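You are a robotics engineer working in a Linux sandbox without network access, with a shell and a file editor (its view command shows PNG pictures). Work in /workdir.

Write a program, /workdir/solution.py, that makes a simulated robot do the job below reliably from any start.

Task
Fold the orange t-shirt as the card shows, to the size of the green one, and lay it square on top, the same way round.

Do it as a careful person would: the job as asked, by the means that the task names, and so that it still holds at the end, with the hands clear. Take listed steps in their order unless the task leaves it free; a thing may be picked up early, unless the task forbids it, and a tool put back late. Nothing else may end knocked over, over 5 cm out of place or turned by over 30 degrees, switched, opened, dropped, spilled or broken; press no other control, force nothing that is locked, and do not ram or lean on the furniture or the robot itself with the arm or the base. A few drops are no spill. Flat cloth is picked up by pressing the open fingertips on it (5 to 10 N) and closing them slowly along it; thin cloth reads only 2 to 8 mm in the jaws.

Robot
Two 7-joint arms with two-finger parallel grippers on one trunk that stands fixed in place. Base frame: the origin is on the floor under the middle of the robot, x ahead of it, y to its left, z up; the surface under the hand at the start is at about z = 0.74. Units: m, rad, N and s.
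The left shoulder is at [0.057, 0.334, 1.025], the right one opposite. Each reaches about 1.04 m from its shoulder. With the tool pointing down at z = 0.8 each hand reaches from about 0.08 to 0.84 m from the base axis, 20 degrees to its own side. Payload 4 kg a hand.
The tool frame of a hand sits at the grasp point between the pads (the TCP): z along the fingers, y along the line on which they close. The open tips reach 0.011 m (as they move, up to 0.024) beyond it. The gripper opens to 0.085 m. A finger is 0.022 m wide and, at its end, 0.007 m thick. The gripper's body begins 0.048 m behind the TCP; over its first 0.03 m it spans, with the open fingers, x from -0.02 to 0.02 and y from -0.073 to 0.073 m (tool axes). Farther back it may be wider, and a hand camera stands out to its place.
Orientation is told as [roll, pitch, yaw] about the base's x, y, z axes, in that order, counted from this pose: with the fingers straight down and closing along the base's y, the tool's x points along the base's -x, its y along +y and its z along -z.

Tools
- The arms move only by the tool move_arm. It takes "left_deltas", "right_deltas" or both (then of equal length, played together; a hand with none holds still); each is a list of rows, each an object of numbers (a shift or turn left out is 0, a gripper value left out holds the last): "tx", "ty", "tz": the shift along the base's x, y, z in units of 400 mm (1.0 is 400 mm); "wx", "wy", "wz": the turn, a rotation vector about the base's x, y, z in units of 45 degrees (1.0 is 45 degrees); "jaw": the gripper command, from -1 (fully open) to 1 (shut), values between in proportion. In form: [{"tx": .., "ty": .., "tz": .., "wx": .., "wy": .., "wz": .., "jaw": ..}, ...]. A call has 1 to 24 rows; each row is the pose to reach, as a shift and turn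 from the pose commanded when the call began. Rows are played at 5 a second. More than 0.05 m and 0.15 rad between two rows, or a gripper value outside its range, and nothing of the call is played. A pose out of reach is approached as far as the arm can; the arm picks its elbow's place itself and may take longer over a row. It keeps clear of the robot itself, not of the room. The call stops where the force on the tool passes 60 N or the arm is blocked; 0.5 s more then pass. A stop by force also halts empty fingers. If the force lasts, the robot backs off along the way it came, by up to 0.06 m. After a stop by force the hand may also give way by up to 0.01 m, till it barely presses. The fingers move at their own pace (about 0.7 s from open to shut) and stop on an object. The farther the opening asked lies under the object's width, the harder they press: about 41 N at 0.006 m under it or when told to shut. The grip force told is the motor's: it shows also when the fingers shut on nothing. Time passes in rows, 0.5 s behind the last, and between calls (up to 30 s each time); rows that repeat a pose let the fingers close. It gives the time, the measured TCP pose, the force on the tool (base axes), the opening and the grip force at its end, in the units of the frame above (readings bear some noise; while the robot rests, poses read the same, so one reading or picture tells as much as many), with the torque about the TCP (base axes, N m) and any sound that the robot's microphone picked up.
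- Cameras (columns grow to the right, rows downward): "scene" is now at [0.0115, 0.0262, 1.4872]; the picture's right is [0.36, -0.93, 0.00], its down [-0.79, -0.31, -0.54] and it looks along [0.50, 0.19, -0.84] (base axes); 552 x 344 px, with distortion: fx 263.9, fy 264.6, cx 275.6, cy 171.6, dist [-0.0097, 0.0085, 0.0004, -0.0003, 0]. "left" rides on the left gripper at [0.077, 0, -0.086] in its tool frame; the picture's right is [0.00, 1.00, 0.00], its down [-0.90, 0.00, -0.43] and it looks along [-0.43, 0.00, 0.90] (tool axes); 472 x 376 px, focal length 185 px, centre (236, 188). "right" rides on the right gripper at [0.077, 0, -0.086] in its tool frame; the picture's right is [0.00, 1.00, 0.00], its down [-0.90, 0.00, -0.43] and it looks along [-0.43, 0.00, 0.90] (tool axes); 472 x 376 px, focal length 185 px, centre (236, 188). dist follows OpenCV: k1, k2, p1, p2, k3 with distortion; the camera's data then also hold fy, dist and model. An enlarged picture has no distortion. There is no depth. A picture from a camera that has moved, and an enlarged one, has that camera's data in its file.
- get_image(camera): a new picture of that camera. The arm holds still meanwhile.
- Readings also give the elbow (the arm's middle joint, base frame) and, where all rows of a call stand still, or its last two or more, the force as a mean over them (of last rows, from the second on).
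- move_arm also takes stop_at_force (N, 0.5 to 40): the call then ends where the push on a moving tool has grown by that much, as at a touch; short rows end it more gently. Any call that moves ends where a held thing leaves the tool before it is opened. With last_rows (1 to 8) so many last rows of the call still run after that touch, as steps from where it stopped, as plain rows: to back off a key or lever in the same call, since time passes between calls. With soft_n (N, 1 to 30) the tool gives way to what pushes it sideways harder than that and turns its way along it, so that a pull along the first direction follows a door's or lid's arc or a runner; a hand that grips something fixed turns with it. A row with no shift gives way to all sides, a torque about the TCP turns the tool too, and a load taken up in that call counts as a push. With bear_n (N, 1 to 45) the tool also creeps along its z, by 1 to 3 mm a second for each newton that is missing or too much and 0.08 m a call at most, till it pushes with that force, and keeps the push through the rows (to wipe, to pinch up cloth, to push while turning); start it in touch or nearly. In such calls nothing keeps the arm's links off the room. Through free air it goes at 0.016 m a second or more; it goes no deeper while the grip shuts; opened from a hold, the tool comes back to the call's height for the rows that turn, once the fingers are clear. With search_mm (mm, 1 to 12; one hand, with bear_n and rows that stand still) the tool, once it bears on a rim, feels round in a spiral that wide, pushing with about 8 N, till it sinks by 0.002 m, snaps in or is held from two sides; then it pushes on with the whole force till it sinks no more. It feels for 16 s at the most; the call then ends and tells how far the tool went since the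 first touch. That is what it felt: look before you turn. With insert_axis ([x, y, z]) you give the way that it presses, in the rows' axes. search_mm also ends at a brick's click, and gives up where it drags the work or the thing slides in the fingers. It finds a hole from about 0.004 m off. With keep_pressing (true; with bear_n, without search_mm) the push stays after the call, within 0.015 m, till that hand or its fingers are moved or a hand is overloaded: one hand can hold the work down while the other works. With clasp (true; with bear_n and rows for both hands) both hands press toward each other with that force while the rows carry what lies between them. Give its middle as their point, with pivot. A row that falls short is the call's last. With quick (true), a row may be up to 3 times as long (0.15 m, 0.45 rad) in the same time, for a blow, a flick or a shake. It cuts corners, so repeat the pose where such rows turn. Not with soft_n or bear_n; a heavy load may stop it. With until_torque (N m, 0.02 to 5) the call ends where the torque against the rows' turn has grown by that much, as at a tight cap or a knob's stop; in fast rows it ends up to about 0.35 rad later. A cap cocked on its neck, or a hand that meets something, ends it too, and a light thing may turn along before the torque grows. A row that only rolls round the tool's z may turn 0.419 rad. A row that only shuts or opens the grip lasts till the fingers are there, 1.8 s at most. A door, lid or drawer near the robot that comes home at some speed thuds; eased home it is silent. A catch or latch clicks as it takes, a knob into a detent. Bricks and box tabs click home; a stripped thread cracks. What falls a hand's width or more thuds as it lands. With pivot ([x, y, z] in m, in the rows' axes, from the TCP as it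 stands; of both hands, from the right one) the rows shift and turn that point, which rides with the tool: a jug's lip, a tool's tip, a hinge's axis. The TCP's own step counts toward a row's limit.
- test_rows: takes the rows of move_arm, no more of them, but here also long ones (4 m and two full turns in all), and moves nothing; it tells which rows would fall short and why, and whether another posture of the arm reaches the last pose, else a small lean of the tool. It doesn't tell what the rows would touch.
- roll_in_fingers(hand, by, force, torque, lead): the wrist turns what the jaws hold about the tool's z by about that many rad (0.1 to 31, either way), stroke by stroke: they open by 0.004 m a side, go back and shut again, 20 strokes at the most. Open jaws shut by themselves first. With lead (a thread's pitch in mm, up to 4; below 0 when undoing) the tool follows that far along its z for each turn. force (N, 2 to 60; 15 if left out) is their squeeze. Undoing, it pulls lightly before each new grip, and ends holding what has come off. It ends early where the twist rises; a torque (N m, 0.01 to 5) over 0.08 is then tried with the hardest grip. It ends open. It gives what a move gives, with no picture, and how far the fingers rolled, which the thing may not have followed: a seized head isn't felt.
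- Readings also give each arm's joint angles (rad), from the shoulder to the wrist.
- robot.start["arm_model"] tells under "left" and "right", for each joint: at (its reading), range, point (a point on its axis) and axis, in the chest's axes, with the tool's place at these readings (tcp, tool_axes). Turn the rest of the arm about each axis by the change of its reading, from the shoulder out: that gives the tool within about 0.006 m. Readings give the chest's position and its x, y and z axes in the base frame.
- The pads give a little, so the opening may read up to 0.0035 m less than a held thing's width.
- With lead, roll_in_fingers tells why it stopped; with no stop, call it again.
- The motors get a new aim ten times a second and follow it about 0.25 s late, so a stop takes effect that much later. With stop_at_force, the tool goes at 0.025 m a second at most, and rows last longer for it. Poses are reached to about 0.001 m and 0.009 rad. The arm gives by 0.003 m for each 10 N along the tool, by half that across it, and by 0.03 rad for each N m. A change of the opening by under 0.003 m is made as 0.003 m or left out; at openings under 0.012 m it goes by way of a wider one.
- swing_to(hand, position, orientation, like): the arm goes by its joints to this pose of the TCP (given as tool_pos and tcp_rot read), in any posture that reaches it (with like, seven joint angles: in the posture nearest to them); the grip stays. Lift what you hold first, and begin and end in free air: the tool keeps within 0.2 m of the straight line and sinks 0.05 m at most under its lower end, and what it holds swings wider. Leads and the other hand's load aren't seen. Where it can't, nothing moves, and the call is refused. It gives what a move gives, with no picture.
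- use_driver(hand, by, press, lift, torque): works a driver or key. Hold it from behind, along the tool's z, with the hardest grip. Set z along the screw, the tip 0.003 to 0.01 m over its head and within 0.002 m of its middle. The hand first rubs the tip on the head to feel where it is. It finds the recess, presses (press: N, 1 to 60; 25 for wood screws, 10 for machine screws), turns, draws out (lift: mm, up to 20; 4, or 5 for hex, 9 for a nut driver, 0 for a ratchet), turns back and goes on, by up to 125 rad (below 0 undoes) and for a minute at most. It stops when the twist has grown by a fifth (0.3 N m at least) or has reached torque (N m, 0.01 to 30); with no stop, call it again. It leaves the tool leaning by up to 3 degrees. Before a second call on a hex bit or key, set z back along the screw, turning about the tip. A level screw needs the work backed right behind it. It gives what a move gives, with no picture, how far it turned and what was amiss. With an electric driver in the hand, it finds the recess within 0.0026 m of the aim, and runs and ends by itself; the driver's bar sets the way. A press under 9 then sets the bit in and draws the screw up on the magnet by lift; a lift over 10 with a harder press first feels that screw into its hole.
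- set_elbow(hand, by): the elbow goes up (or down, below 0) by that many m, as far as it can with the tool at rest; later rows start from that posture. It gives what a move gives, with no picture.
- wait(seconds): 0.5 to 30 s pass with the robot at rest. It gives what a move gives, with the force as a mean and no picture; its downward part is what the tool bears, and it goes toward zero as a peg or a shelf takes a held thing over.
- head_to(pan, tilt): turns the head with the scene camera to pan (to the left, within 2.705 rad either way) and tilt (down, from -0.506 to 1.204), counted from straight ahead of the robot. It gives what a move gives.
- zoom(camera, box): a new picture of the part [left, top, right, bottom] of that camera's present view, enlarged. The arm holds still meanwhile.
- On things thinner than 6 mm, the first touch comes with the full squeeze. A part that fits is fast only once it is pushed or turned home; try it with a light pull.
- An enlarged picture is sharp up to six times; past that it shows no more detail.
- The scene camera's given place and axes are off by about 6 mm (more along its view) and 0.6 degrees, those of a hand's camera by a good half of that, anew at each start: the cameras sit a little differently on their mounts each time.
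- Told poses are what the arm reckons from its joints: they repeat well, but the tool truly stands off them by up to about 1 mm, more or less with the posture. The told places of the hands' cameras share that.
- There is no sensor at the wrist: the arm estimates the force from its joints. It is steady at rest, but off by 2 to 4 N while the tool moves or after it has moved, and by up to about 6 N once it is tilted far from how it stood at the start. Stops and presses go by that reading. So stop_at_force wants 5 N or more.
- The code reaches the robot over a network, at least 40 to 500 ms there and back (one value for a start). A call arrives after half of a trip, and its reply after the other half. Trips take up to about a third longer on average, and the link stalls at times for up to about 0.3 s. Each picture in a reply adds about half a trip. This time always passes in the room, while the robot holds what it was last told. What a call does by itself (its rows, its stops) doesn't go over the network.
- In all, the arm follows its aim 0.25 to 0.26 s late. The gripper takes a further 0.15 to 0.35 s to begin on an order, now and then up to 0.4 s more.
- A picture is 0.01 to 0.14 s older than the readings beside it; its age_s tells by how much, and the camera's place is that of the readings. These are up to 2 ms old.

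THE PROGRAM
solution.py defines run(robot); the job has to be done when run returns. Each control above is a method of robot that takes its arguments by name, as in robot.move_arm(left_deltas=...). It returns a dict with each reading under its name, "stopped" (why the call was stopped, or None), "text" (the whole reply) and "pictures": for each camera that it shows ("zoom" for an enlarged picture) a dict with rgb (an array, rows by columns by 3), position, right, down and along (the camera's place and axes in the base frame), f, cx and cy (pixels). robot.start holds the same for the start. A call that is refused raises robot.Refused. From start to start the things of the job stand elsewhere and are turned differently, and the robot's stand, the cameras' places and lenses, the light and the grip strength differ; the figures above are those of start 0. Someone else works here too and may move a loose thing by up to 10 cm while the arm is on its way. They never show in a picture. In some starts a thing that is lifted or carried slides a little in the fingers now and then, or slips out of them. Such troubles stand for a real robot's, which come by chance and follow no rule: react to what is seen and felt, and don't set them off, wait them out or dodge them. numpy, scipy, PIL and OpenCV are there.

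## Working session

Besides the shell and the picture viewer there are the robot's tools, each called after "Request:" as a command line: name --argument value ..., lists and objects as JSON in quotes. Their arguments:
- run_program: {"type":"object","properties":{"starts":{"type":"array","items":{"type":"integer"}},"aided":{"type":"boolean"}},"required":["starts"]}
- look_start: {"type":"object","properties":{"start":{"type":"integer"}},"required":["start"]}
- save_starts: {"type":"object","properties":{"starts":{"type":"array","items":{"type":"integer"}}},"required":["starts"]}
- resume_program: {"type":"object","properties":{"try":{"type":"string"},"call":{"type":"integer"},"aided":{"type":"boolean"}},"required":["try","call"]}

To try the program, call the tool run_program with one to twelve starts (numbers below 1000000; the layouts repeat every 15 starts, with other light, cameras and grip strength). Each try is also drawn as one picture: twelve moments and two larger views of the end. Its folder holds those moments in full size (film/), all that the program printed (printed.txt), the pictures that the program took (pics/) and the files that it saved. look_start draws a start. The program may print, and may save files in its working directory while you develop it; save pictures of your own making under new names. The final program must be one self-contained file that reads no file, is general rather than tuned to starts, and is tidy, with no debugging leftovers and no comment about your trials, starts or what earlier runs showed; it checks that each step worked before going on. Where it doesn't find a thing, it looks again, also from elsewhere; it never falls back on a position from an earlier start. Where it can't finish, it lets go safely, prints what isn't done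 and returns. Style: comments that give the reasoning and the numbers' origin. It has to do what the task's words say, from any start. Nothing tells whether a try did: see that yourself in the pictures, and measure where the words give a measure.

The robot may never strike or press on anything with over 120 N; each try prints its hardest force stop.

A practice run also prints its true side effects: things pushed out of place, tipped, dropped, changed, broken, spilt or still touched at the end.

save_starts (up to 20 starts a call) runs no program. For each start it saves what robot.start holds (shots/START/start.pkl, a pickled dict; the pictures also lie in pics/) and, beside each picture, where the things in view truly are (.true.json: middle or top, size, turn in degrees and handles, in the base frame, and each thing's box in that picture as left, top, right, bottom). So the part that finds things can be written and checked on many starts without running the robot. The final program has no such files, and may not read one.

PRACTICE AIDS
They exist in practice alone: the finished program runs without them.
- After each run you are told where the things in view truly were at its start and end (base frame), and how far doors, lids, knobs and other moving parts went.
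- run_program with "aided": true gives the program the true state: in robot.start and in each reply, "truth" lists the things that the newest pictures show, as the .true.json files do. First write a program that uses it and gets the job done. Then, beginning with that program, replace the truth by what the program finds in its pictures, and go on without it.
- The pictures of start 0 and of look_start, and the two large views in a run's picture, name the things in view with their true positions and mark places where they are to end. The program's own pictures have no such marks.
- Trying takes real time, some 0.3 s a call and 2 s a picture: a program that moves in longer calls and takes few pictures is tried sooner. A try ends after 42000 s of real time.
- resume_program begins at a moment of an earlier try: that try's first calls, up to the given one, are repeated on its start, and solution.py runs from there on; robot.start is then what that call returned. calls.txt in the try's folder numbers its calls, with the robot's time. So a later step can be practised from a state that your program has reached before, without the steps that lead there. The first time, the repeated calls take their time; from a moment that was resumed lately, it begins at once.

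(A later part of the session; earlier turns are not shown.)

```bash
cd /workdir; sed -n 140,600p solution.py
```

```text
        return np.mean(gaps < within) if len(gaps) else 0.0


class View:
    """A picture with its camera's pose, corrected for the way the camera sits on its mount.

    Lens distortion is left out: only the wide scene picture has any (under a pixel or two), and
    measures are taken from enlarged and hand pictures.
    """

    def __init__(self, picture, mount):
        self.picture = picture
        told = np.array([picture["right"], picture["down"], picture["along"]])
        self.axes = Rotation.from_rotvec(mount[:3]).as_matrix() @ told
        self.place = picture["position"] + mount[3:] @ told

    def rays(self, points):
        return (points - self.place) @ self.axes.T

    def hit(self, rays, z):
        ways = rays @ self.axes
        return self.place + ways * (z - self.place[2]) / ways[..., 2:]

    def pixels(self, points):
        rays = self.rays(points)
        scale = self.picture["f"] / np.maximum(rays[..., 2:], 1e-3)
        return rays[..., :2] * scale + [self.picture["cx"], self.picture["cy"]]

    def from_above(self, middle, half, z, step=0.001):
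        """The picture redrawn on a square of the level z (0 outside it), and each pixel's place."""
        offsets = np.arange(-half, half, step)
        x, y = np.meshgrid(middle[0] + offsets, middle[1] + offsets)
        grid = np.stack([x, y, np.full_like(x, z)], -1)
        where = (self.pixels(grid) - 0.5).astype(np.float32)
        return cv2.remap(self.picture["rgb"].astype(np.float32) + 1, where, None, cv2.INTER_LINEAR), grid

    def outline(self, colour, middle, half, z):
        """The largest patch of that colour round the middle, or None."""
        rgb, grid = self.from_above(middle, half, z)
        outside = cv2.erode(rgb[..., 0], np.ones((9, 9)), borderValue=0) == 0
        rgb = cv2.GaussianBlur(rgb, (0, 0), 1) + 1
        light = rgb.mean(-1)
        grey = (np.ptp(rgb, axis=-1) < 0.3 * light) & (light > 45)
        if grey.any():      # the table is grey, so its colour is the camera's cast
            rgb /= np.median(rgb[grey] / light[grey, None], axis=0)
        weights, least = COLOURS[colour]
        score = rgb @ weights / (rgb.sum(-1) + 60)      # the 60 quiets the grain of dark pixels
        if np.sum(score > least) < 3000:
            return None
        # Three quarters of the cloth's own score shuts out the board at any exposure. The true
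        # edge is where blur has halved the score, so the patch then grows out to that.
        full = np.median(score[score > least])
        core = cv2.morphologyEx((score > 0.75 * full).astype(np.uint8), cv2.MORPH_OPEN, np.ones((5, 5)))
        mask = cv2.dilate(core, np.ones((7, 7))) & (score > 0.45 * full)
        rims = cv2.findContours(mask, cv2.RETR_EXTERNAL, cv2.CHAIN_APPROX_NONE)[0]
        rim = max(rims, key=cv2.contourArea, default=None)
        if rim is None or cv2.contourArea(rim) < 3000:      # 30 cm2, more than a drawing on the card
            return None
        col, row = rim[:, 0].T
        dark = cv2.erode(light, np.ones((11, 11))) < 0.3 * np.median(light[mask > 0])   # the fingers
        return Outline(grid[row, col], ~(dark | outside)[row, col], not outside[row, col].any())


def calibrate(shots, middle):
    """Find how the cameras sit on their mounts, from their pictures of the flat shirt.

    shots holds (camera, picture), the scene camera's first. Each hand camera comes twice, turned
    half round in between: its error then shows with both signs, which makes the fit absolute.
    Gives the corrections and the least share of any one outline that they bring into line.
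    """
    cameras = list(MOUNT_ERROR)
    spread = np.array(list(MOUNT_ERROR.values()))
    seen, normals = [], []
    for camera, picture in shots:
        view = View(picture, np.zeros(6))
        rim = view.outline("orange", middle, 0.36, FLAT)
        if rim is None or rim.clear.sum() < 300:    # 0.3 m of edge takes in a corner or two
            return None, 0.0
        every = 1 if camera == "scene" else 8
        seen.append((cameras.index(camera), picture, view.rays(rim.points[rim.clear][::every])))
        normals.append(np.cross(rim.along[rim.clear][::every], up(1)))
    owner = np.concatenate([np.full(len(n), i) for i, n in enumerate(normals[1:])])
    scene_normals, hand_normals = normals[0], np.concatenate(normals[1:])

    def placed(errors):
        mounts = errors.reshape(3, 6) * spread
        points = [View(picture, mounts[i]).hit(rays, FLAT) for i, picture, rays in seen]
        return points[0], np.concatenate(points[1:])

    def misfit(errors, nearest, used):
        scene, hands = placed(errors)
        across = np.sum((hands - scene[nearest]) * hand_normals, axis=1)
        return np.r_[across[used] / 0.003, errors]      # 0.003: about the blur of an edge

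    errors = np.zeros(18)
    for gate in (0.04, 0.03, 0.015, 0.008, 0.005, 0.004):   # from the worst error down to the blur
        scene, hands = placed(errors)
        # With the normals in the search, a point is matched to an edge that faces its way.
        nearest = cKDTree(np.c_[scene, 0.02 * scene_normals]).query(np.c_[hands, 0.02 * hand_normals])[1]
        used = np.linalg.norm(scene[nearest] - hands, axis=1) < gate
        errors = least_squares(misfit, errors, args=(nearest, used)).x
    agreement = min(used[owner == i].mean() for i in np.unique(owner))
    return dict(zip(cameras, errors.reshape(3, 6) * spread)), agreement


def top_height(first, second, middle):
    """The level at which two views of a pile's top fall together; its print shows best in blue."""
    def likeness(z):
        tops = [view.from_above(middle, 0.07, z, 0.002)[0][..., 2] for view in (first, second)]
        return np.corrcoef([cv2.GaussianBlur(top, (0, 0), 1.5).ravel() for top in tops])[0, 1]

    return max(np.arange(TABLE, TABLE + 0.12, 0.001), key=likeness)


def table_edge(view, y):
    """The x of the table's near edge: the biggest step from the dark floor up to its top.

    It is sought from just ahead of the robot's stand (0.12) to well under the hands (0.42).
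    """
    rgb, grid = view.from_above([0.27, y], 0.15, TABLE)
    light = np.median(np.log(rgb[100:200].mean(-1) + 10), axis=0)
    return grid[0, 5 + np.argmax(light[10:] - light[:-10]), 0]


def edge(values, where, sign):
    """Where those outline points end on the side of sign: the median of their outermost 12 mm."""
    if not where.any():
        raise Trouble("the cloth hasn't the shape of a shirt")
    outward = sign * values[where]
    return sign * np.median(outward[outward > outward.max() - 0.012])


def square_to(rim, about):
    """The heading, within 45 degrees of about, that most of the outline runs along or across."""
    angles = np.degrees(np.arctan2(rim.along[:, 1], rim.along[:, 0]))
    rough = max(about + np.arange(-45, 45), key=lambda deg: np.sum(np.abs(wrap(angles - deg, 90)) < 4))

    def sharpness(deg):     # greatest where the straight edges each fall into one bin
        bins = np.arange(-0.4, 0.4, 0.0005)
        counts = np.float32([np.histogram(c, bins)[0] for c in Frame(rim.middle, deg).uv(rim.points)])
        return np.sum(cv2.GaussianBlur(counts, (19, 1), 3) ** 2)

    return max(rough + np.arange(-5, 5, 0.1), key=sharpness)


def collar_heading(rim):
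    """Which way an open shirt's collar lies: opposite the one extreme that is a long straight edge."""
    def hem_length(deg):
        u = Frame(rim.middle, deg).uv(rim.points)[0]
        return np.sum(u < u.min() + 0.008)

    return max(square_to(rim, 0) + np.arange(0, 360, 90), key=hem_length)


def shirt_frame(rim, about, half_width=None):
    """The frame of an open or half open shirt, from the middle of its hem, and its length."""
    rough = Frame(rim.middle, square_to(rim, about))
    u, v = rough.uv(rim.points)
    hem = edge(u, np.abs(v) < 0.07, -1)
    # The two points of the collar are the ends of the shirt, some 0.1 m apart; folds leave them be.
    first = np.argmax(u)
    second = np.argmax(np.where(np.abs(v - v[first]) > 0.07, u, -1))
    neck = np.mean([v[(u > u[i] - 0.003) & (np.abs(v - v[i]) < 0.015)].mean() for i in (first, second)])
    length = (u[first] + u[second]) / 2 - hem
    # At the hem, a side that is still open tells the middle better than the heading does.
    sides = {sign: edge(v, np.abs(u - hem - 0.04) < 0.02, sign) for sign in (1, -1)}
    half_width = half_width or (sides[1] - sides[-1]) / 2
    middles = [side - sign * half_width for sign, side in sides.items()]
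    middle = np.mean([m for m in middles if abs(m - neck) < 0.012] or [neck])   # a folded side is far off
    origin = rough.at(hem, middle)
    return Frame(origin, heading(rough.at(hem + length, neck) - origin)), length


@dataclass
class Packet:
    """A folded garment. Its frame starts at the middle of the end opposite the collar."""
    frame: Frame
    length: float
    width: float
    stick_out: float

    def has_size_of(self, other, within):
        return max(abs(self.length - other.length), abs(self.width - other.width)) <= within


def measure_packet(rim, about):
    rough = Frame(rim.middle, square_to(rim, about))
    u, v = rough.uv(rim.points)
    start = edge(u, np.abs(v) < 0.06, -1)
    length = u.max() - start
    # Stations keep off the rounded corners and the sloping shoulders.
    stations = start + np.linspace(0.025, length - 0.045, 9)
    left, right = np.array([[edge(v, np.abs(u - at) < 0.01, sign) for at in stations] for sign in (1, -1)])
    slope, offset = np.polyfit(stations - start, (left + right) / 2, 1)
    frame = Frame(rough.at(start, offset), rough.deg + np.degrees(slope))
    width = np.median(left - right)
    u, v = frame.uv(rim.points)
    return Packet(frame, length, width, max(np.abs(v).max() - width / 2, -u.min()))


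def folded_collar_heading(rim):
    """Which way a folded shirt's collar lies: the neck makes that the one side that isn't straight."""
    def unevenness(deg):
        u, v = Frame(rim.middle, deg).uv(rim.points)
        return np.ptp(u[(np.abs(v) < 0.6 * v.max()) & (u > 0)])

    return wrap(max(square_to(rim, 0) + np.arange(0, 360, 90), key=unevenness))


class Eyes:
    def __init__(self, robot):
        self.robot = robot
        self.mounts = {camera: np.zeros(6) for camera in MOUNT_ERROR}
        self.pan = None
        self.wide = None

    def view(self, camera):
        return View(self.robot.get_image(camera=camera)["pictures"][camera], self.mounts[camera])

    def look_round(self, pan):
        if pan != self.pan:
            self.robot.head_to(pan=pan, tilt=HEAD_TILT)
            self.pan = pan
        self.wide = self.view("scene")

    def zoom(self, middle, width):
        """An enlarged scene picture of that width round the middle."""
        size = np.array(self.wide.picture["rgb"].shape[1::-1])
        share = min(1.0, self.wide.picture["f"] * width / self.wide.rays(middle)[2] / size[0])
        half = size * share / 2
        centre = np.clip(self.wide.pixels(middle), half, size - half)
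        box = [int(c) for c in (*(centre - half), *(centre + half))]
        return View(self.robot.zoom(camera="scene", box=box)["pictures"]["zoom"], self.mounts["scene"])

    def search(self, colour, z):
        """Yield rough places of that shirt: seen straight ahead, then with the head turned."""
        for pan in (0.0, 0.5, -0.5):
            self.look_round(pan)
            rim = self.wide.outline(colour, [0.55, 0.0], 0.7, z)    # all that the arms can reach
            if rim is not None:
                yield rim.middle

    def find(self, colour, z, width, near=None):
        """The whole outline of that shirt and the view of it; where it isn't near, it is sought."""
        for places in ([] if near is None else [near], self.search(colour, z)):
            for place in places:
                place = np.array([place[0], place[1], z])
                view = self.zoom(place, width)
                rim = view.outline(colour, place, 0.4 * width, z)
                if rim is not None and rim.whole:
                    return rim, view
        raise Trouble(f"the {colour} shirt isn't to be seen whole")


# -------------------------------------------------------------------- moving

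@dataclass
class Pose:
    """A hand, by its closed fingertips, yaw, the way its top leans (degrees) and its opening.

    Yaw isn't wrapped, as it stands for the wrist's turn. At +90 on the left and -90 on the right
    the wrists are mid-range and the jaws close along x. An opening of None keeps the grip.
    """
    tip: np.ndarray
    yaw: float
    lean: np.ndarray
    opening: float = None

    def tilts(self):
        return self.lean @ unit(self.yaw), self.lean @ unit(self.yaw + 90)

    def rotation(self):
        forward, sideways = self.tilts()
        return Rotation.from_euler("ZXY", [self.yaw, -sideways, forward], degrees=True) * FINGERS_DOWN

    def tcp(self):
        return self.tip - self.rotation().apply(up(TIP))

    def moved(self, shift, **changes):
        return replace(self, tip=self.tip + shift, **changes)

    def toward(self, other, t):
        return Pose(self.tip + (other.tip - self.tip) * t, self.yaw + (other.yaw - self.yaw) * t,
                    self.lean + (other.lean - self.lean) * t, other.opening)

    def raised_by_lean(self, opening=0.0):
        """Lifted by as much as the lean dips a fingertip's corner (22 mm wide, 7 mm thick)."""
        forward, sideways = np.radians(np.abs(self.tilts()))
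        dip = 0.011 * np.sin(forward) * np.cos(sideways) + (opening / 2 + 0.007) * np.sin(sideways)
        return self.moved(up(dip))


def facing(hand, tip, deg, lean=0.0, apart=0.0, opening=None):
    """A hand whose jaws close along the heading deg, leaning that way and away from the other hand."""
    side = HANDS[hand]
    return Pose(tip, wrap(deg) + 90 * side, lean * unit(deg) + apart * side * unit(deg + 90), opening)


def stretch(hand, pose):
    wrist = pose.tip - pose.rotation().apply(up(WRIST))
    return np.linalg.norm(wrist - SHOULDER * [1, HANDS[hand], 1])


def in_reach(hand, pose, way=None, spare=0.015):
    """The pose with the least added lean along way that leaves the arm's reach that much to spare."""
    if way is None:
        way = unit(heading(pose.tip - SHOULDER * [1, HANDS[hand], 1]))
    best, least = pose, np.inf
    for lean in sorted(range(-49, 50), key=abs):    # at 50 degrees the gripper's body nears the table
        leaning = replace(pose, lean=pose.lean + lean * way)
        distance = stretch(hand, leaning)
        miss = max(NEAREST - distance, distance - FARTHEST) + spare
        if miss <= 0:
            return leaning
        if miss < least:
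            best, least = leaning, miss
    return best


class Arms:
    def __init__(self, robot):
        self.robot = robot
        self.reading = robot.start
        self.pose = {hand: self.measured(hand, 0.0) for hand in HANDS}
        self.give = dict.fromkeys(HANDS, 0.0)   # how far a pressing hand's aim lies beyond it

    def rotation(self, hand):
        return Rotation.from_euler("xyz", self.reading[f"{hand}_tcp_rot"]) * FINGERS_DOWN

    def measured(self, hand, yaw_near):
        rotation = self.rotation(hand)
        yaw, sideways, forward = (rotation * FINGERS_DOWN.inv()).as_euler("ZXY", degrees=True)
        return Pose(self.reading[f"{hand}_tool_pos"] + rotation.apply(up(TIP)), yaw_near + wrap(yaw - yaw_near),
                    forward * unit(yaw) - sideways * unit(yaw + 90))

    def holds(self, hand):
        return HELD < self.reading[f"{hand}_grip_width"] < OPENING * 2 / 3

    def rows(self, hand, poses):
        rotation = self.rotation(hand)
        origin = self.reading[f"{hand}_tool_pos"] + rotation.apply(up(self.give[hand]))
        rows = []
        for pose in poses:
            shift = (pose.tcp() - origin) / 0.4     # rows count in 0.4 m and in 45 degrees
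            turn = (pose.rotation() * rotation.inv()).as_rotvec(degrees=True) / 45
            row = dict(zip(("tx", "ty", "tz", "wx", "wy", "wz"), map(float, (*shift, *turn))))
            if pose.opening is not None:
                row["jaw"] = float(1 - 2 * pose.opening / FULL_OPENING)
            rows.append(row)
        return rows

    def filled(self, ways, step):
        """The hands' ways, of equally many poses, with rows put in wherever a step is too long."""
        paths = {hand: [] for hand in ways}
        last = self.pose
        for poses in zip(*ways.values()):
            goals = dict(zip(ways, poses))
            count = 1
            for hand, goal in goals.items():
                turn = np.hypot(goal.yaw - last[hand].yaw, np.linalg.norm(goal.lean - last[hand].lean))
                distance = np.linalg.norm(goal.tcp() - last[hand].tcp())
                count = max(count, int(np.ceil(distance / step)), int(np.ceil(turn / 7.5)))
            for hand, goal in goals.items():
                paths[hand] += [last[hand].toward(goal, (i + 1) / count) for i in range(count)]
            last = goals
        return paths

    def move(self, ways, step=0.045, press=0):
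        """Take the hands together through their poses, pressing down with that force.

        0.045 m and 7.5 degrees a row are a tenth under what a row may do.
        """
        paths = self.filled(ways, step)
        shortfalls = 0
        while count := len(next(iter(paths.values()))):
            done = int(np.ceil(count / np.ceil(count / 24)))    # calls of even length, 24 rows at most
            options = {f"{hand}_deltas": self.rows(hand, path[:done]) for hand, path in paths.items()}
            self.reading = self.robot.move_arm(**options, **({"bear_n": press} if press else {}))
            short = re.search(r"out of reach.*?row (\d+)", self.reading["text"])
            stopped = self.reading["stopped"]
            done = min(done, int(short[1])) if short else done
            for hand, path in paths.items():
                goal = path[done - 1]
                self.pose[hand] = self.measured(hand, goal.yaw) if press or short or stopped else goal
                self.give[hand] = 0.0003 * press    # the arm gives by 3 mm for 10 N
            shortfalls += bool(short)
            if stopped or shortfalls > 4:
                raise Trouble(f"a move ended early: {stopped or 'out of reach'}")
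            # A row that falls short ends its call, but the rows after it may well be in reach.
            paths = self.filled({hand: path[done:] for hand, path in paths.items()}, step)

    def progress(self, ways):
        """The index of the pose on those ways that the hands have come to."""
        hand = next(iter(ways))
        return np.argmin([np.linalg.norm(pose.tip - self.pose[hand].tip) for pose in ways[hand]])

    def swing(self, hand, pose, wrist):
        """Go to the pose by the joints, elbow up and with the last joint near wrist (rad)."""
        angles = (pose.rotation() * FINGERS_DOWN.inv()).as_euler("xyz")
        self.reading = self.robot.swing_to(hand=hand, position=pose.tcp().tolist(),
                                           orientation=angles.tolist(), like=ELBOW_UP + [wrist])
        self.pose[hand] = self.measured(hand, pose.yaw)
        self.give[hand] = 0.0

    def lift(self, by):
        self.move({hand: [in_reach(hand, pose.moved(up(by), opening=None), spare=0.022)]
                   for hand, pose in self.pose.items()})

    def pinch(self, poses, inward):
        """Press the open fingers on the cloth's edge and close them slowly.

        The hands shift inward meanwhile, so that the inner finger stands still and makes no wrinkle.
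        """
        ways = {}
        for hand, pose in poses.items():
            shift = inward * (pose.opening / 2 - HALF_BITE)
            closing = [pose.moved(shift * t, opening=pose.opening * (1 - t)) for t in np.linspace(0, 1, 7)]
            ways[hand] = [pose] + closing + [closing[-1]] * 2   # time to bear down, and to shut
        self.move(ways, press=PINCH_FORCE)
        self.check_grip(poses, "the pinch took no cloth")

    def check_grip(self, hands, complaint):
        for hand in hands:
            if not self.holds(hand):
                raise Trouble(f"{complaint} ({hand} hand)")

    def release(self, hands, way, wipe=OPENING, rise=0.012):
        """Open, and leave low over the held edge, so that the trailing finger strokes it down."""
        ways = {}
        for hand in hands:
            pose = replace(self.pose[hand], opening=OPENING)
            opened = [pose.moved(up(0.004))] * 3    # three rows give the fingers time
            ways[hand] = opened + [in_reach(hand, pose.moved(way * wipe + up(rise))),
                                   in_reach(hand, pose.moved(way * (wipe + 0.005) + up(0.045)))]
        self.move(ways, step=0.015)


# ------------------------------------------------------------------- the job

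class Job:
    def __init__(self, robot):
        self.eyes = Eyes(robot)
        self.arms = Arms(robot)
        self.rim = None             # the orange shirt's outline as last seen
        self.collar = None          # and the heading of its collar
        self.collar_side = None     # +1 if the collar lay to the left at first, -1 if to the right
        self.length = self.half_width = None    # of the open shirt
        self.table_edge = None
        self.pile = self.pile_top = self.pile_in_scene = None

    def steps(self):
        return [("measuring the shirts", self.survey),
                ("folding the near side in", lambda: self.fold_side(far=False)),
                ("folding the far side in", lambda: self.fold_side(far=True)),
                ("folding the hem up to the collar", self.fold_hem),
                ("turning the shirt over onto the pile", self.turn_over),
                ("laying it square and neat", self.check_result)]

    def repeat(self, attempt):
        """Repeat attempt, which begins with a look, until it says that nothing is left to do."""
        trouble = Trouble("it doesn't come right")
```

```bash
cd /workdir; sed -n 600,1050p solution.py
```

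```text
        trouble = Trouble("it doesn't come right")
        for _ in range(ROUNDS):
            try:
                if attempt():
                    return
            except Trouble as new:
                trouble = new
                print(f"trying again: {new}")
                self.let_go()
        raise trouble

    def let_go(self):
        self.arms.move({hand: [replace(pose, opening=OPENING)] * 2 for hand, pose in self.arms.pose.items()})
        self.arms.lift(0.03)

    @staticmethod
    def parked(hand, y):
        """Mid-reach, high up and to both sides of y, the hands hide no shirt from the scene camera."""
        return facing(hand, np.array([0.49, y + 0.26 * HANDS[hand], TABLE + 0.29]), 0, apart=18)

    def look(self, z, near):
        if min(pose.tip[2] for pose in self.arms.pose.values()) < TABLE + 0.15:
            self.arms.lift(0.06)    # straight up first, clear of the cloth and the pile
        self.arms.move({hand: [in_reach(hand, self.parked(hand, near[1]))] for hand in HANDS})
        self.rim = self.eyes.find("orange", z, 1.0, near)[0]
        return self.rim

    def come_down(self, poses):
        """Lower the hands to the cloth, after a last look that it hasn't been moved meanwhile."""
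        self.arms.move({hand: [in_reach(hand, pose.moved(up(0.07)), spare=0.003)] for hand, pose in poses.items()})
        for hand, pose in poses.items():
            rim = self.eyes.view(hand).outline("orange", pose.tip, 0.15, self.rim.middle[2])
            # Two cameras see a thick edge up to 12 mm apart; shadows may spoil some of the outline.
            if rim is None or rim.share_on(self.rim, 0.012) < 0.7:
                raise Trouble("the shirt isn't where it was seen")
        self.arms.move({hand: [pose.moved(up(0.02)), pose] for hand, pose in poses.items()})

    def carry(self, ways):
        """Move with the hands holding; if one loses the cloth, it is taken back the way it came."""
        start = dict(self.arms.pose)
        try:
            self.arms.move(ways)
            self.arms.check_grip(ways, "the cloth slipped out")
        except Trouble:
            self.take_back(ways, start, self.arms.progress(ways))
            raise

    def take_back(self, ways, start, got):
        self.arms.move({hand: way[got::-1] + [start[hand].moved(up(0.008))] for hand, way in ways.items()})

    # ---- measuring

    def survey(self):
        def attempt():
            middle = next(self.eyes.search("orange", FLAT), None)
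            y = 0.0 if middle is None else middle[1]    # the hands may hide it until they are parked
            shots = []
            for half_turns, wrist in ((1, -2.0), (0, 1.2)):
                for hand, side in HANDS.items():
                    pose = self.parked(hand, y)
                    self.arms.swing(hand, replace(pose, yaw=pose.yaw + 180 * side * half_turns,
                                                  lean=pose.lean / (1 + half_turns)), wrist)
                shots += [(hand, self.eyes.view(hand).picture) for hand in HANDS]
            rim, view = self.eyes.find("orange", FLAT, 1.0, middle)
            mounts, agreement = calibrate([("scene", view.picture)] + shots, rim.middle)
            if agreement < 0.7:
                raise Trouble("the cameras disagree on where the shirt lies")
            self.eyes.mounts = mounts
            self.eyes.look_round(0.0)
            self.table_edge = table_edge(self.eyes.wide, rim.middle[1])
            self.rim = self.eyes.find("orange", FLAT, 1.0, rim.middle)[0]
            frame, self.length = shirt_frame(self.rim, collar_heading(self.rim))
            u, v = frame.uv(self.rim.points)
            self.half_width = np.median(np.abs(v[(u > 0.02) & (u < 0.4 * self.length)]))    # below the sleeves
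            self.collar = frame.deg
            self.collar_side = np.sign(frame.u[1])
            self.measure_pile()
            return True

        self.repeat(attempt)

    def view_from_above(self, middle):
        """The right hand's view straight down from 0.3 m; its camera looks 25 degrees off the fingers."""
        tip = np.array([middle[0], middle[1] - 0.12, TABLE + 0.24])
        self.arms.move({"right": [in_reach("right", facing("right", tip, 0, apart=25, opening=FULL_OPENING))]})
        return self.eyes.view("right")

    def measure_pile(self):
        rough_top = TABLE + 0.04    # only to aim the cameras, whose two views then give the height
        rim = self.eyes.find("green", rough_top, 0.5)[0]
        above = self.view_from_above(rim.middle)
        rim, scene = self.eyes.find("green", rough_top, 0.5, rim.middle)
        self.pile_top = top_height(scene, above, rim.middle)
        # The rounded sides show about 6 mm under the top.
        rims = [view.outline("green", rim.middle, 0.2, self.pile_top - 0.006) for view in (above, scene)]
        if None in rims or rims[0].share_on(rims[1], 0.012) < 0.7:
            raise Trouble("the cameras disagree on where the pile stands")
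        self.pile = measure_packet(rims[0], folded_collar_heading(rims[0]))
        self.pile_in_scene = rims[1]

    def pile_stands(self):
        """Whether most of what shows of the pile's outline is where it was, to the blur of an edge."""
        old = self.pile_in_scene
        rim = self.eyes.zoom(old.middle, 0.5).outline("green", old.middle, 0.2, old.middle[2])
        return rim is not None and rim.share_on(old, 0.004) > 0.6

    def follow_pile(self):
        """With the hands full, shift the pile's measures by as much as the scene camera shows."""
        old = self.pile_in_scene
        rim = self.eyes.find("green", old.middle[2], 0.5, old.middle)[0]
        before = measure_packet(old, self.pile.frame.deg).frame
        now = measure_packet(rim, folded_collar_heading(rim))
        if not now.has_size_of(self.pile, 0.02):
            raise Trouble("the pile is partly hidden")
        self.pile.frame = Frame(now.frame.at(*before.uv(self.pile.frame.origin)),
                                wrap(self.pile.frame.deg + now.frame.deg - before.deg))
        self.pile_in_scene = rim

    # ---- sliding

    def slide(self, frame, goal, spots, yaws):
        """Press a closed hand on each spot (u, v) and draw the shirt from frame to goal."""
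        turn = wrap(goal.deg - frame.deg)
        centre = np.mean(list(spots.values()), axis=0)
        distance = max(np.linalg.norm(frame.at(*spot) - goal.at(*spot)) for spot in spots.values())
        ways = {hand: [] for hand in spots}
        # Three rows to bear down, then 0.02 m a row; all in one call, so the press is never let off.
        for t in (0, 0, 0, *eased(min(21, int(distance / 0.02) + 3))):
            now = Frame(frame.at(*centre) * (1 - t) + goal.at(*centre) * t, frame.deg + turn * t)
            for hand, spot in spots.items():
                tip = now.at(*(spot - centre), FLAT + 0.003)
                ways[hand].append(in_reach(hand, Pose(tip, yaws[hand] + turn * t, np.zeros(3), 0.0)))
        self.come_down({hand: way[0] for hand, way in ways.items()})
        self.arms.move(ways, press=DRAG_FORCE)
        self.collar = goal.deg
        return goal.at(self.length / 2, 0)

    # ---- step 2: sides and sleeves in

    def fold_side(self, far):
        def attempt():
            nonlocal near
            rim = self.look(FLAT, near)
            frame = shirt_frame(rim, self.collar, self.half_width)[0]
            near, self.collar = rim.middle, frame.deg
            away = np.sign(frame.v[0])
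            sign = away if far else -away
            hem_hand, sleeve_hand = ("right", "left") if frame.u[1] > 0 else ("left", "right")
            u, v = frame.uv(rim.points)
            v = sign * v
            upper = u > self.length / 2
            sleeve = v[upper].max()
            # The side is taken a finger's width from the hem. The sleeve is taken at its tip, a
            # little toward its closed upper edge: at the open cuff the plies would part.
            spots = {hem_hand: (0.02, edge(v, np.abs(u - 0.025) < 0.015, 1) + OFF_EDGE),
                     sleeve_hand: (u[upper & (v > sleeve - 0.003)].mean() + 0.007, sleeve + OFF_EDGE)}
            # What reaches less than a bite past the fold line is folded in already.
            spots = {hand: spot for hand, spot in spots.items() if spot[1] > self.pile.width / 2 + OPENING}
            if not spots:
                return True
            goal = self.place_for_side(frame, far, sleeve_hand, sleeve)
            if goal:
                # Pressed near both ends and on the near half, the cloth follows without bunching.
                held = -0.07 * away
                near = self.slide(frame, goal, {hem_hand: (0.07, held), sleeve_hand: (self.length - 0.09, held)},
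                                  {hand: wrap(frame.deg + 90 * away) + 90 * side for hand, side in HANDS.items()})
            else:
                self.carry_side(frame, sign, spots, hem_hand)
            return False

        near = self.rim.middle
        self.repeat(attempt)

    def place_for_side(self, frame, far, sleeve_hand, sleeve):
        """Where the shirt has to be slid before that side can be pinched, or None if it can now.

        The shirt is to lie crosswise, so that each hand has one end of the side before it.
        """
        deg = 90 * np.sign(frame.u[1])
        middle = frame.at(self.length / 2, 0)
        if far:
            # As far out as the sleeve's tip is still reached, within 0.40 to 0.46: any nearer,
            # the fold would end too close to the shoulder for the bent arm.
            tip = np.array([sleeve - WIDE_OPENING / 2, middle[1] + self.length / 4 * np.sign(deg), TABLE])
            for x in np.linspace(0.46, 0.40, 13):
                if stretch(sleeve_hand, facing(sleeve_hand, tip + [x, 0, 0], 0, apart=10)) <= FARTHEST - 0.02:
                    break
            fits = abs(middle[0] - x) < 0.02
        else:
            # The sleeve's tip has to lie on the table, and no nearer than the bent arm reaches.
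            x = max(0.27, self.table_edge + 0.03) + sleeve
            fits = x - 0.025 < middle[0] < x + 0.08
        if fits and abs(wrap(frame.deg - deg)) < 10:
            return None
        return Frame(np.array([x, middle[1], 0.0]) - unit(deg) * self.length / 2, deg)

    def carry_side(self, frame, sign, spots, hem_hand):
        """Pinch the side at the spots (u, distance from the middle) and swing it over the fold line."""
        inward = -sign * frame.v
        across = heading(frame.v * np.sign(frame.v[0]))
        poses = {}
        for hand, (u, v) in spots.items():
            opening = OPENING if hand == hem_hand else WIDE_OPENING
            pose = facing(hand, frame.at(u, sign * (v - opening / 2), FLAT), across, opening=opening)
            poses[hand] = in_reach(hand, pose, frame.u, spare=0.005).raised_by_lean()
        self.come_down(poses)
        self.arms.pinch(poses, inward)
        hinge = self.pile.width / 2 + SIDE_BEND
        ways = {hand: [] for hand in poses}
        for hand, pose in poses.items():
            u, v = spots[hand]
            radius = v - pose.opening + HALF_BITE - hinge
            # The flap ends on top of the other layers; near its bend it stands higher.
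            farther, higher = (TAPER, 0.014) if hand == hem_hand else (0.0, 0.010)
            for t in eased(14):
                # An arc a fifth flatter than a half circle keeps the flap slack: it can't drag the
                # shirt. The hands lean 30 degrees with it, so that the bite falls forward when let go.
                tip = frame.at(u, sign * (hinge + radius * np.cos(np.pi * t) - farther * t),
                               pose.tip[2] + higher * t + 0.8 * radius * np.sin(np.pi * t))
                ways[hand].append(in_reach(hand, Pose(tip, pose.yaw, pose.lean + inward * 30 * t),
                                           unit(across), spare=0.003 + 0.03 * t))
        self.carry(ways)
        self.arms.release(poses, inward)

    # ---- step 3: hem up to the collar

    def fold_hem(self):
        def attempt():
            nonlocal near
            rim = self.look(STRIP, near)
            strip = measure_packet(rim, self.collar)
            near, self.collar = rim.middle, strip.frame.deg
            if strip.length < self.pile.length + 0.04:
                return True
            if strip.length < self.length - 0.04 or abs(strip.width - self.pile.width) > EDGE_LIMIT:
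                raise Trouble("the shirt doesn't lie as a straight strip")
            if not self.pile_stands():
                self.measure_pile()
                return False
            # Lengthwise, collar toward the robot: both hands then work side by side, and turning
            # it over leaves the collar pointing away, as on the pile. The hem is kept in reach
            # (0.735), the collar on the table, and the leaning right hand clear of the pile.
            goal = Frame([np.clip(self.table_edge + 0.035 + self.length, 0.70, 0.735),
                          max(0.08, self.pile_in_scene.middle[1] + 0.31)], 180)
            off = strip.frame.origin - goal.origin
            if abs(wrap(goal.deg - strip.frame.deg)) > 8 or not -0.03 < off[0] < 0.012 or abs(off[1]) > 0.04:
                near = self.turn_strip(strip.frame, goal)
            else:
                self.carry_hem(strip.frame)
            return False

        near = self.rim.middle
        self.repeat(attempt)

    def turn_strip(self, frame, goal):
        hem_hand, collar_hand = ("right", "left") if self.collar_side > 0 else ("left", "right")
        turn = wrap(goal.deg - frame.deg)
        # The hands turn with the cloth, so they start turned back, to end within the wrists' range.
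        yaws = {hem_hand: 45 * HANDS[hem_hand] - turn, collar_hand: 180 * HANDS[collar_hand] - turn}
        # Near the ends, where the flaps overlap, they pin every layer and leave no tail to swing.
        near = self.slide(frame, goal, {hem_hand: (0.05, 0), collar_hand: (self.length - 0.045, 0)}, yaws)
        # One hand now stands behind the other: they go up and apart before they turn.
        self.arms.lift(0.10)
        self.arms.move({hand: [in_reach(hand, pose.moved(np.array([0, 0.16 * HANDS[hand], 0.04])))]
                        for hand, pose in self.arms.pose.items()})
        return near

    def carry_hem(self, frame):
        aside = {hand: -side * HEM_GRIP * self.pile.width / 2 for hand, side in HANDS.items()}
        poses = {}
        for hand, v in aside.items():
            tip = frame.at(OPENING / 2 - OFF_EDGE, v, FLAT + 0.001)
            pose = facing(hand, tip, frame.deg - 180, apart=APART, opening=OPENING)
            poses[hand] = in_reach(hand, pose, frame.v, spare=0.002).raised_by_lean()
        self.come_down(poses)
        self.arms.pinch(poses, frame.u)
        hinge = self.length - self.pile.length - HEM_BEND
        radius = hinge - (OPENING - OFF_EDGE - HALF_BITE)
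        ways = {hand: [] for hand in poses}
        for hand, pose in poses.items():
            for t in eased(22):
                # The same slack arc as for the sides. It ends 0.02 m up, on the collar half's
                # layers, and with half the lean, as the wrists are close to the shoulders there.
                tip = frame.at(hinge - radius * np.cos(np.pi * t), aside[hand],
                               pose.tip[2] + 0.02 * t + 0.8 * radius * np.sin(np.pi * t))
                ways[hand].append(in_reach(hand, Pose(tip, pose.yaw, pose.lean + frame.u * 15 * t),
                                           frame.u, spare=0.002 + 0.016 * t))
        self.carry(ways)
        self.arms.release(poses, frame.u)

    # ---- step 4: turn over, on the pile

    def turn_over(self):
        def attempt():
            rim = self.look(PACKET, self.rim.middle)
            packet = measure_packet(rim, self.collar)
            if not packet.has_size_of(self.pile, 0.04):
                raise Trouble("the folded shirt hasn't the size of the pile")
            if not self.pile_stands():
                self.measure_pile()
                return False
            if np.linalg.norm((rim.middle - self.pile_in_scene.middle)[:2]) < self.pile.width:
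                raise Trouble("the shirt lies against the pile, where it can't be taken up")
            self.pinch_fold(packet.frame)
            start = dict(self.arms.pose)
            holds = self.hanging_up(packet.frame)
            self.carry(self.ways_of(holds))
            try:
                self.lay_on_pile(holds[-1])
            except Trouble:
                self.take_back(self.ways_of(holds), start, -1)
                raise
            return True

        self.repeat(attempt)
        # This stroke smooths the fold out to its end; sinking only half way to the layers, it
        # doesn't drag the shirt along.
        self.arms.release(HANDS, -self.pile.frame.u, wipe=LAY_INSIDE + OFF_EDGE, rise=-0.008)

    def pair(self, hold):
        """Both hands on the fold. A hold is the point between them, their heading and their lean."""
        middle, (deg, lean) = hold[:3], hold[3:]
        aside = unit(deg + 90) * FOLD_GRIP * self.pile.width / 2
        return {hand: in_reach(hand, facing(hand, middle + side * aside, deg, lean, APART), unit(deg), spare=0.005)
                for hand, side in HANDS.items()}

    def ways_of(self, holds):
        pairs = [self.pair(hold) for hold in holds]
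        return {hand: [pair[hand] for pair in pairs] for hand in HANDS}

    def pinch_fold(self, frame):
        # Seen from the robot, the fold's round top shows 5 mm beyond its foot.
        middle = frame.at(0.005 + WIDE_OPENING / 2, 0, TABLE + 0.001)
        poses = {hand: replace(pose, opening=WIDE_OPENING).raised_by_lean(WIDE_OPENING)
                 for hand, pose in self.pair(np.r_[middle, frame.deg - 180, FOLD_LEAN]).items()}
        self.come_down(poses)
        self.arms.pinch(poses, frame.u)

    def hanging_up(self, frame):
        """The holds that raise the fold until the shirt hangs, its front now facing away.

        They arch over half the shirt's length, so that it peels off the table and isn't dragged.
        """
        start = np.mean([pose.tip for pose in self.arms.pose.values()], axis=0)
        height = self.pile_top - TABLE + self.pile.length + CLEARANCE
        return [np.r_[start + frame.u * self.pile.length / 2 * (1 - np.cos(t * np.pi / 2))
                      + up(height * np.sin(t * np.pi / 2)), wrap(frame.deg - 180), FOLD_LEAN * (1 - t)]
                for t in eased(18)]

    def convey(self, start, end):
        """Carry the hanging shirt from hold to hold, at 0.12 m/s, at which it hardly swings."""
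        rows = int(np.linalg.norm(end[:3] - start[:3]) / 0.024) + 2
        self.arms.move(self.ways_of([start + (end - start) * t for t in eased(rows)]))
        self.arms.check_grip(HANDS, "the fold slipped out")
        return end

    def laying_down(self, turn):
        """The holds that touch the collar down at the pile's far edge and draw the fold back over it."""
        line = Frame(self.pile.frame.at(LAY_INSIDE, 0), self.pile.frame.deg + turn)
        run = self.pile.length + LAY_BEYOND - LAY_INSIDE
        high, low = self.pile_top + self.pile.length + CLEARANCE, self.pile_top + LAY_HEIGHT
        ready = high - 0.04     # the collar then hangs some 2 cm over the pile
        holds = [np.r_[line.at(run, 0, high + (ready - high) * t), line.deg, LAY_LEAN] for t in (0, *eased(4))]
        for t in eased(18):
            bow = 0.3 * t * (1 - t)     # back a little sooner than down: the cloth stays taut
            tip = line.at(run * (1 - t - bow), 0, low + (ready - low) * (1 - t + bow))
            holds.append(np.r_[tip, line.deg, LAY_LEAN * (1 - t)])
        return holds

    def lay_on_pile(self, aside):
        """Take the shirt from the hold aside to the pile and lay it down there, still holding it.

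        A fold that sits a little askew in the fingers puts the collar off to one side. That shows
        while the hands still hold, so they take the shirt up again and lay it turned the other way.
        """
        hold, turn, lays = aside, 0.0, 0
        for _ in range(ROUNDS):
            above, *holds = self.laying_down(turn)
            hold = self.convey(hold, above)
            if not self.pile_stands():
                hold = self.convey(hold, aside)     # from there the shirt hides none of the pile
                self.follow_pile()
                continue
            ways = self.ways_of(holds)
            try:
                self.arms.move(ways)
            except Trouble:     # a shirt that slips when half laid is best laid down in full
                self.arms.move({hand: way[self.arms.progress(ways):] for hand, way in ways.items()})
            lays += 1
            skew = self.skew_on_pile()
            if abs(skew) < SKEW or lays == LAYS or not all(map(self.arms.holds, HANDS)):
                return
            turn -= skew
            self.arms.move(self.ways_of(holds[-2::-1]))
        raise Trouble("the pile doesn't stay in place")

    def skew_on_pile(self):
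        """The angle by which the held shirt's collar half is off the pile's middle line; 0 if unseen."""
        pile = self.pile.frame
        reach = 0.75 * self.pile.length     # just below the sloping shoulders
        sides = []
        for hand, side in HANDS.items():    # each hand's camera sees its own side
            rim = self.eyes.view(hand).outline("orange", pile.at(reach / 2, 0), 0.2, self.pile_top + ON_PILE)
            if rim is None:
                return 0.0
            u, v = pile.uv(rim.points[rim.clear])
            beside = (np.abs(u - reach) < 0.025) & (side * v > self.pile.width / 4)
            if not beside.any():
                return 0.0
            sides.append(edge(v, beside, side))
        return np.degrees(np.arctan2(np.mean(sides), reach - LAY_INSIDE))

    def check_result(self):
        pile = self.pile
        middle = pile.frame.at(pile.length / 2, 0)
        self.arms.lift(0.09)
        self.arms.move({"left": [self.parked("left", 0.0)]})
        rim = self.view_from_above(middle).outline("orange", middle, 0.22, self.pile_top + ON_PILE)
        if rim is None:
            raise Trouble("the shirt isn't on the pile")
        shirt = measure_packet(rim, pile.frame.deg)
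        corners = [(along, side) for along in (0, 1) for side in (-0.5, 0.5)]
        off = max(np.abs(np.array(pile.frame.uv(shirt.frame.at(along * shirt.length, side * shirt.width)))
                         - [along * pile.length, side * pile.width]).max() for along, side in corners)
        report = (f"{shirt.length:.3f} x {shirt.width:.3f} m on a pile of {pile.length:.3f} x {pile.width:.3f}, "
                  f"edges within {off:.3f}, {shirt.stick_out:.3f} sticks out")
        if not shirt.has_size_of(pile, EDGE_LIMIT) or off > EDGE_LIMIT or shirt.stick_out > STICK_OUT_LIMIT:
            raise Trouble(report)
        print(f"folded and on the pile: {report}")


def run(robot):
    job = Job(robot)
    steps = job.steps()
    for done, (_, step) in enumerate(steps):
        try:
            step()
        # A ValueError comes of an outline so unlike a shirt's that a measure finds no points on it.
        except (Trouble, robot.Refused, ValueError) as trouble:
            print(f"not done: {', '.join(name for name, _ in steps[done:])} ({trouble})")
            try:
                job.let_go()
                job.arms.lift(0.08)
            except (Trouble, robot.Refused) as stuck:
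                print(f"the hands couldn't be lifted clear ({stuck})")
            return
```

```bash
cd /workdir; ls runs | tail -30; ls dev; ls runs/019_start31512 runs/019_start31512/film; cat dev/rep2.py; cat dev/truth_019.txt; for d in runs/019_*; do echo $d; cat $d/printed.txt; done
```

```text
011_start1002
011_start1003
011_start1004
011_start1005
011_start1006
011_start1007
011_start1008
011_start1010
011_start1011
011_start1013
011_start1014
012_start1003
013_start1003
014_start1003
015_start1003
016_start1006
017_start1006
018_start1006
019_start254107
019_start31512
019_start355441
019_start524046
019_start615334
019_start643965
019_start681738
019_start730349
019_start732206
019_start784697
019_start829108
019_start830245
cmp.py
col.py
e1.py
e2.py
e3.py
fake.py
fake2.py
fin.py
fix.pkl
harness.py
hng.py
kin.py
lib0.py
lib1.py
main.py
main_009.py
main_010.py
main_011.py
main_019.py
meas.py
mk.py
mkres.py
rep.py
rep2.py
res.py
sh.py
side.py
skw.py
skw2.py
slv.py
steps1.py
steps2.py
stg.py
stg2.py
t2.py
tcal.py
theld.py
tpile.py
treal.py
truth_011.txt
truth_019.txt
tst.py
vis.py
viz.py
vres.py
runs/019_start31512:
calls.txt
film
film.png
pics
printed.txt
solution.py

runs/019_start31512/film:
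00_0s.png
01_8s.png
02_45s.png
03_50s.png
04_68s.png
05_81s.png
06_100s.png
07_115s.png
08_138s.png
09_156s.png
10_186s.png
11_206s.png
# rep2.py pre "start gx gy yaw neckx necky midx midy; ..." : top views and measures for clean runs
from rep import rect,label,mm
from main import *
from viz import load,sheet
import sys,glob,os
def pics(d,cam): return [f for f in sorted(glob.glob(f'{d}/pics/*_{cam}.png')) if '/000_' not in f]
def mounts(d):
    L,R,Z=[pics(d,c) for c in ('left','right','zoom')]; z=load(Z[0]); mid=View(z,np.zeros(6)).outline('orange',[.55,.1],.45,FLAT).middle
    return calibrate([('scene',z),('left',load(L[0])),('right',load(R[0])),('left',load(L[1])),('right',load(R[1]))],mid)[0]
if __name__=='__main__':
    pre=sys.argv[1]; ims=[]; sc=[]
    for row in open(f'/workdir/dev/truth_{pre}.txt').read().strip().split('\n'):
        n,*t=row.split(); t=list(map(float,t)); d=f'/workdir/runs/{pre}_start{n}'; M=mounts(d); F=Frame(t[:2],t[2]+90)
        v=View(load(pics(d,'right')[-1]),M['right']); rim=v.outline('orange',F.origin,0.22,0.803); pk=measure_packet(rim,F.deg); u,w=F.uv(rim.points)
        area=cv2.contourArea(np.float32(np.c_[u,w])); lays=len(pics(d,'left'))
        print(n,'neck',mm(F.uv(np.array([*t[3:5],0]))),'mid',mm(F.uv(np.array([*t[5:7],0]))),'| u',mm([u.min(),u.max()]),'v',mm([w.min(),w.max()]),'box',mm([np.ptp(u),np.ptp(w)]),'LW',mm([pk.length,pk.width]),'out',mm(pk.stick_out),'ang %.1f'%wrap(pk.frame.deg-F.deg),'fill %.2f'%(area/np.ptp(u)/np.ptp(w)))
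        im,px=rect(v,F,0.803); cv2.rectangle(im,px(.1145,.0945),px(-.1145,-.0945),(0,255,255),1); ims.append(label(im,n))
    sheet(ims,6,'/tmp/a.png')
615334 .415 -.250 -112 .511 -.277 .399 -.241
254107 .478 -.302 -96 .582 -.307 .469 -.299
732206 .440 -.262 -96 .554 -.269 .444 -.263
355441 .415 -.273 -106 .512 -.297 .401 -.269
784697 .486 -.223 -106 .591 -.258 .484 -.219
681738 .474 -.307 -63 .578 -.254 .473 -.305
830245 .471 -.370 -118 .578 -.417 .479 -.371
730349 .410 -.300 -72 .507 -.276 .399 -.305
643965 .492 -.331 -72 .593 -.284 .484 -.329
524046 .382 -.214 -93 .494 -.221 .375 -.213
31512 .455 -.347 -82 .552 -.312 .438 -.342
829108 .496 -.359 -103 .602 -.378 .486 -.353
runs/019_start254107
folded and on the pile: 0.234 x 0.183 m on a pile of 0.221 x 0.179, edges within 0.011, 0.008 sticks out
runs/019_start31512
folded and on the pile: 0.235 x 0.194 m on a pile of 0.222 x 0.182, edges within 0.019, 0.005 sticks out
runs/019_start355441
folded and on the pile: 0.233 x 0.179 m on a pile of 0.223 x 0.181, edges within 0.008, 0.009 sticks out
runs/019_start524046
folded and on the pile: 0.231 x 0.186 m on a pile of 0.220 x 0.179, edges within 0.013, 0.003 sticks out
runs/019_start615334
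folded and on the pile: 0.237 x 0.180 m on a pile of 0.220 x 0.178, edges within 0.011, 0.008 sticks out
runs/019_start643965
folded and on the pile: 0.229 x 0.179 m on a pile of 0.221 x 0.180, edges within 0.013, 0.006 sticks out
runs/019_start681738
folded and on the pile: 0.227 x 0.178 m on a pile of 0.222 x 0.182, edges within 0.011, 0.007 sticks out
runs/019_start730349
folded and on the pile: 0.227 x 0.175 m on a pile of 0.221 x 0.180, edges within 0.006, 0.008 sticks out
runs/019_start732206
folded and on the pile: 0.226 x 0.189 m on a pile of 0.221 x 0.179, edges within 0.009, 0.010 sticks out
runs/019_start784697
folded and on the pile: 0.227 x 0.184 m on a pile of 0.222 x 0.181, edges within 0.008, 0.009 sticks out
runs/019_start829108
folded and on the pile: 0.236 x 0.188 m on a pile of 0.221 x 0.180, edges within 0.012, 0.011 sticks out
runs/019_start830245
folded and on the pile: 0.229 x 0.191 m on a pile of 0.223 x 0.181, edges within 0.018, 0.007 sticks out
```

```bash
cd /workdir/dev; python rep2.py 019
```

```text
615334 neck [99, 11] mid [-18, 2] | u [-123, 115] v [-91, 100] box [238, 192] LW [234, 177] out 8 ang 0.6 fill 0.86
254107 neck [104, 6] mid [-9, 2] | u [-115, 115] v [-95, 102] box [230, 197] LW [231, 181] out 8 ang -0.3 fill 0.87
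732206 neck [114, 5] mid [4, -1] | u [-108, 123] v [-102, 105] box [231, 208] LW [225, 187] out 11 ang -0.0 fill 0.85
355441 neck [100, 4] mid [-15, 0] | u [-121, 112] v [-96, 96] box [232, 192] LW [229, 176] out 8 ang -0.5 fill 0.86
784697 neck [111, -5] mid [-3, 3] | u [-110, 116] v [-92, 103] box [226, 195] LW [223, 180] out 9 ang 1.6 fill 0.88
681738 neck [117, 0] mid [0, 2] | u [-106, 121] v [-88, 97] box [227, 185] LW [222, 175] out 7 ang 1.8 fill 0.88
830245 neck [117, 9] mid [8, 3] | u [-102, 125] v [-98, 103] box [227, 200] LW [224, 186] out 7 ang -0.7 fill 0.88
730349 neck [100, -7] mid [-12, -1] | u [-116, 109] v [-95, 92] box [225, 187] LW [224, 173] out 8 ang -0.1 fill 0.90
643965 neck [111, 13] mid [-7, 4] | u [-111, 120] v [-87, 102] box [230, 189] LW [227, 178] out 6 ang 2.2 fill 0.88
524046 neck [112, -1] mid [-7, 1] | u [-113, 119] v [-95, 96] box [232, 191] LW [229, 184] out 4 ang -0.9 fill 0.91
31512 neck [101, 21] mid [-16, 7] | u [-119, 114] v [-97, 106] box [233, 202] LW [232, 192] out 5 ang -3.0 fill 0.88
829108 neck [108, 5] mid [-11, 4] | u [-119, 117] v [-99, 107] box [237, 206] LW [236, 187] out 10 ang -0.6 fill 0.85
```

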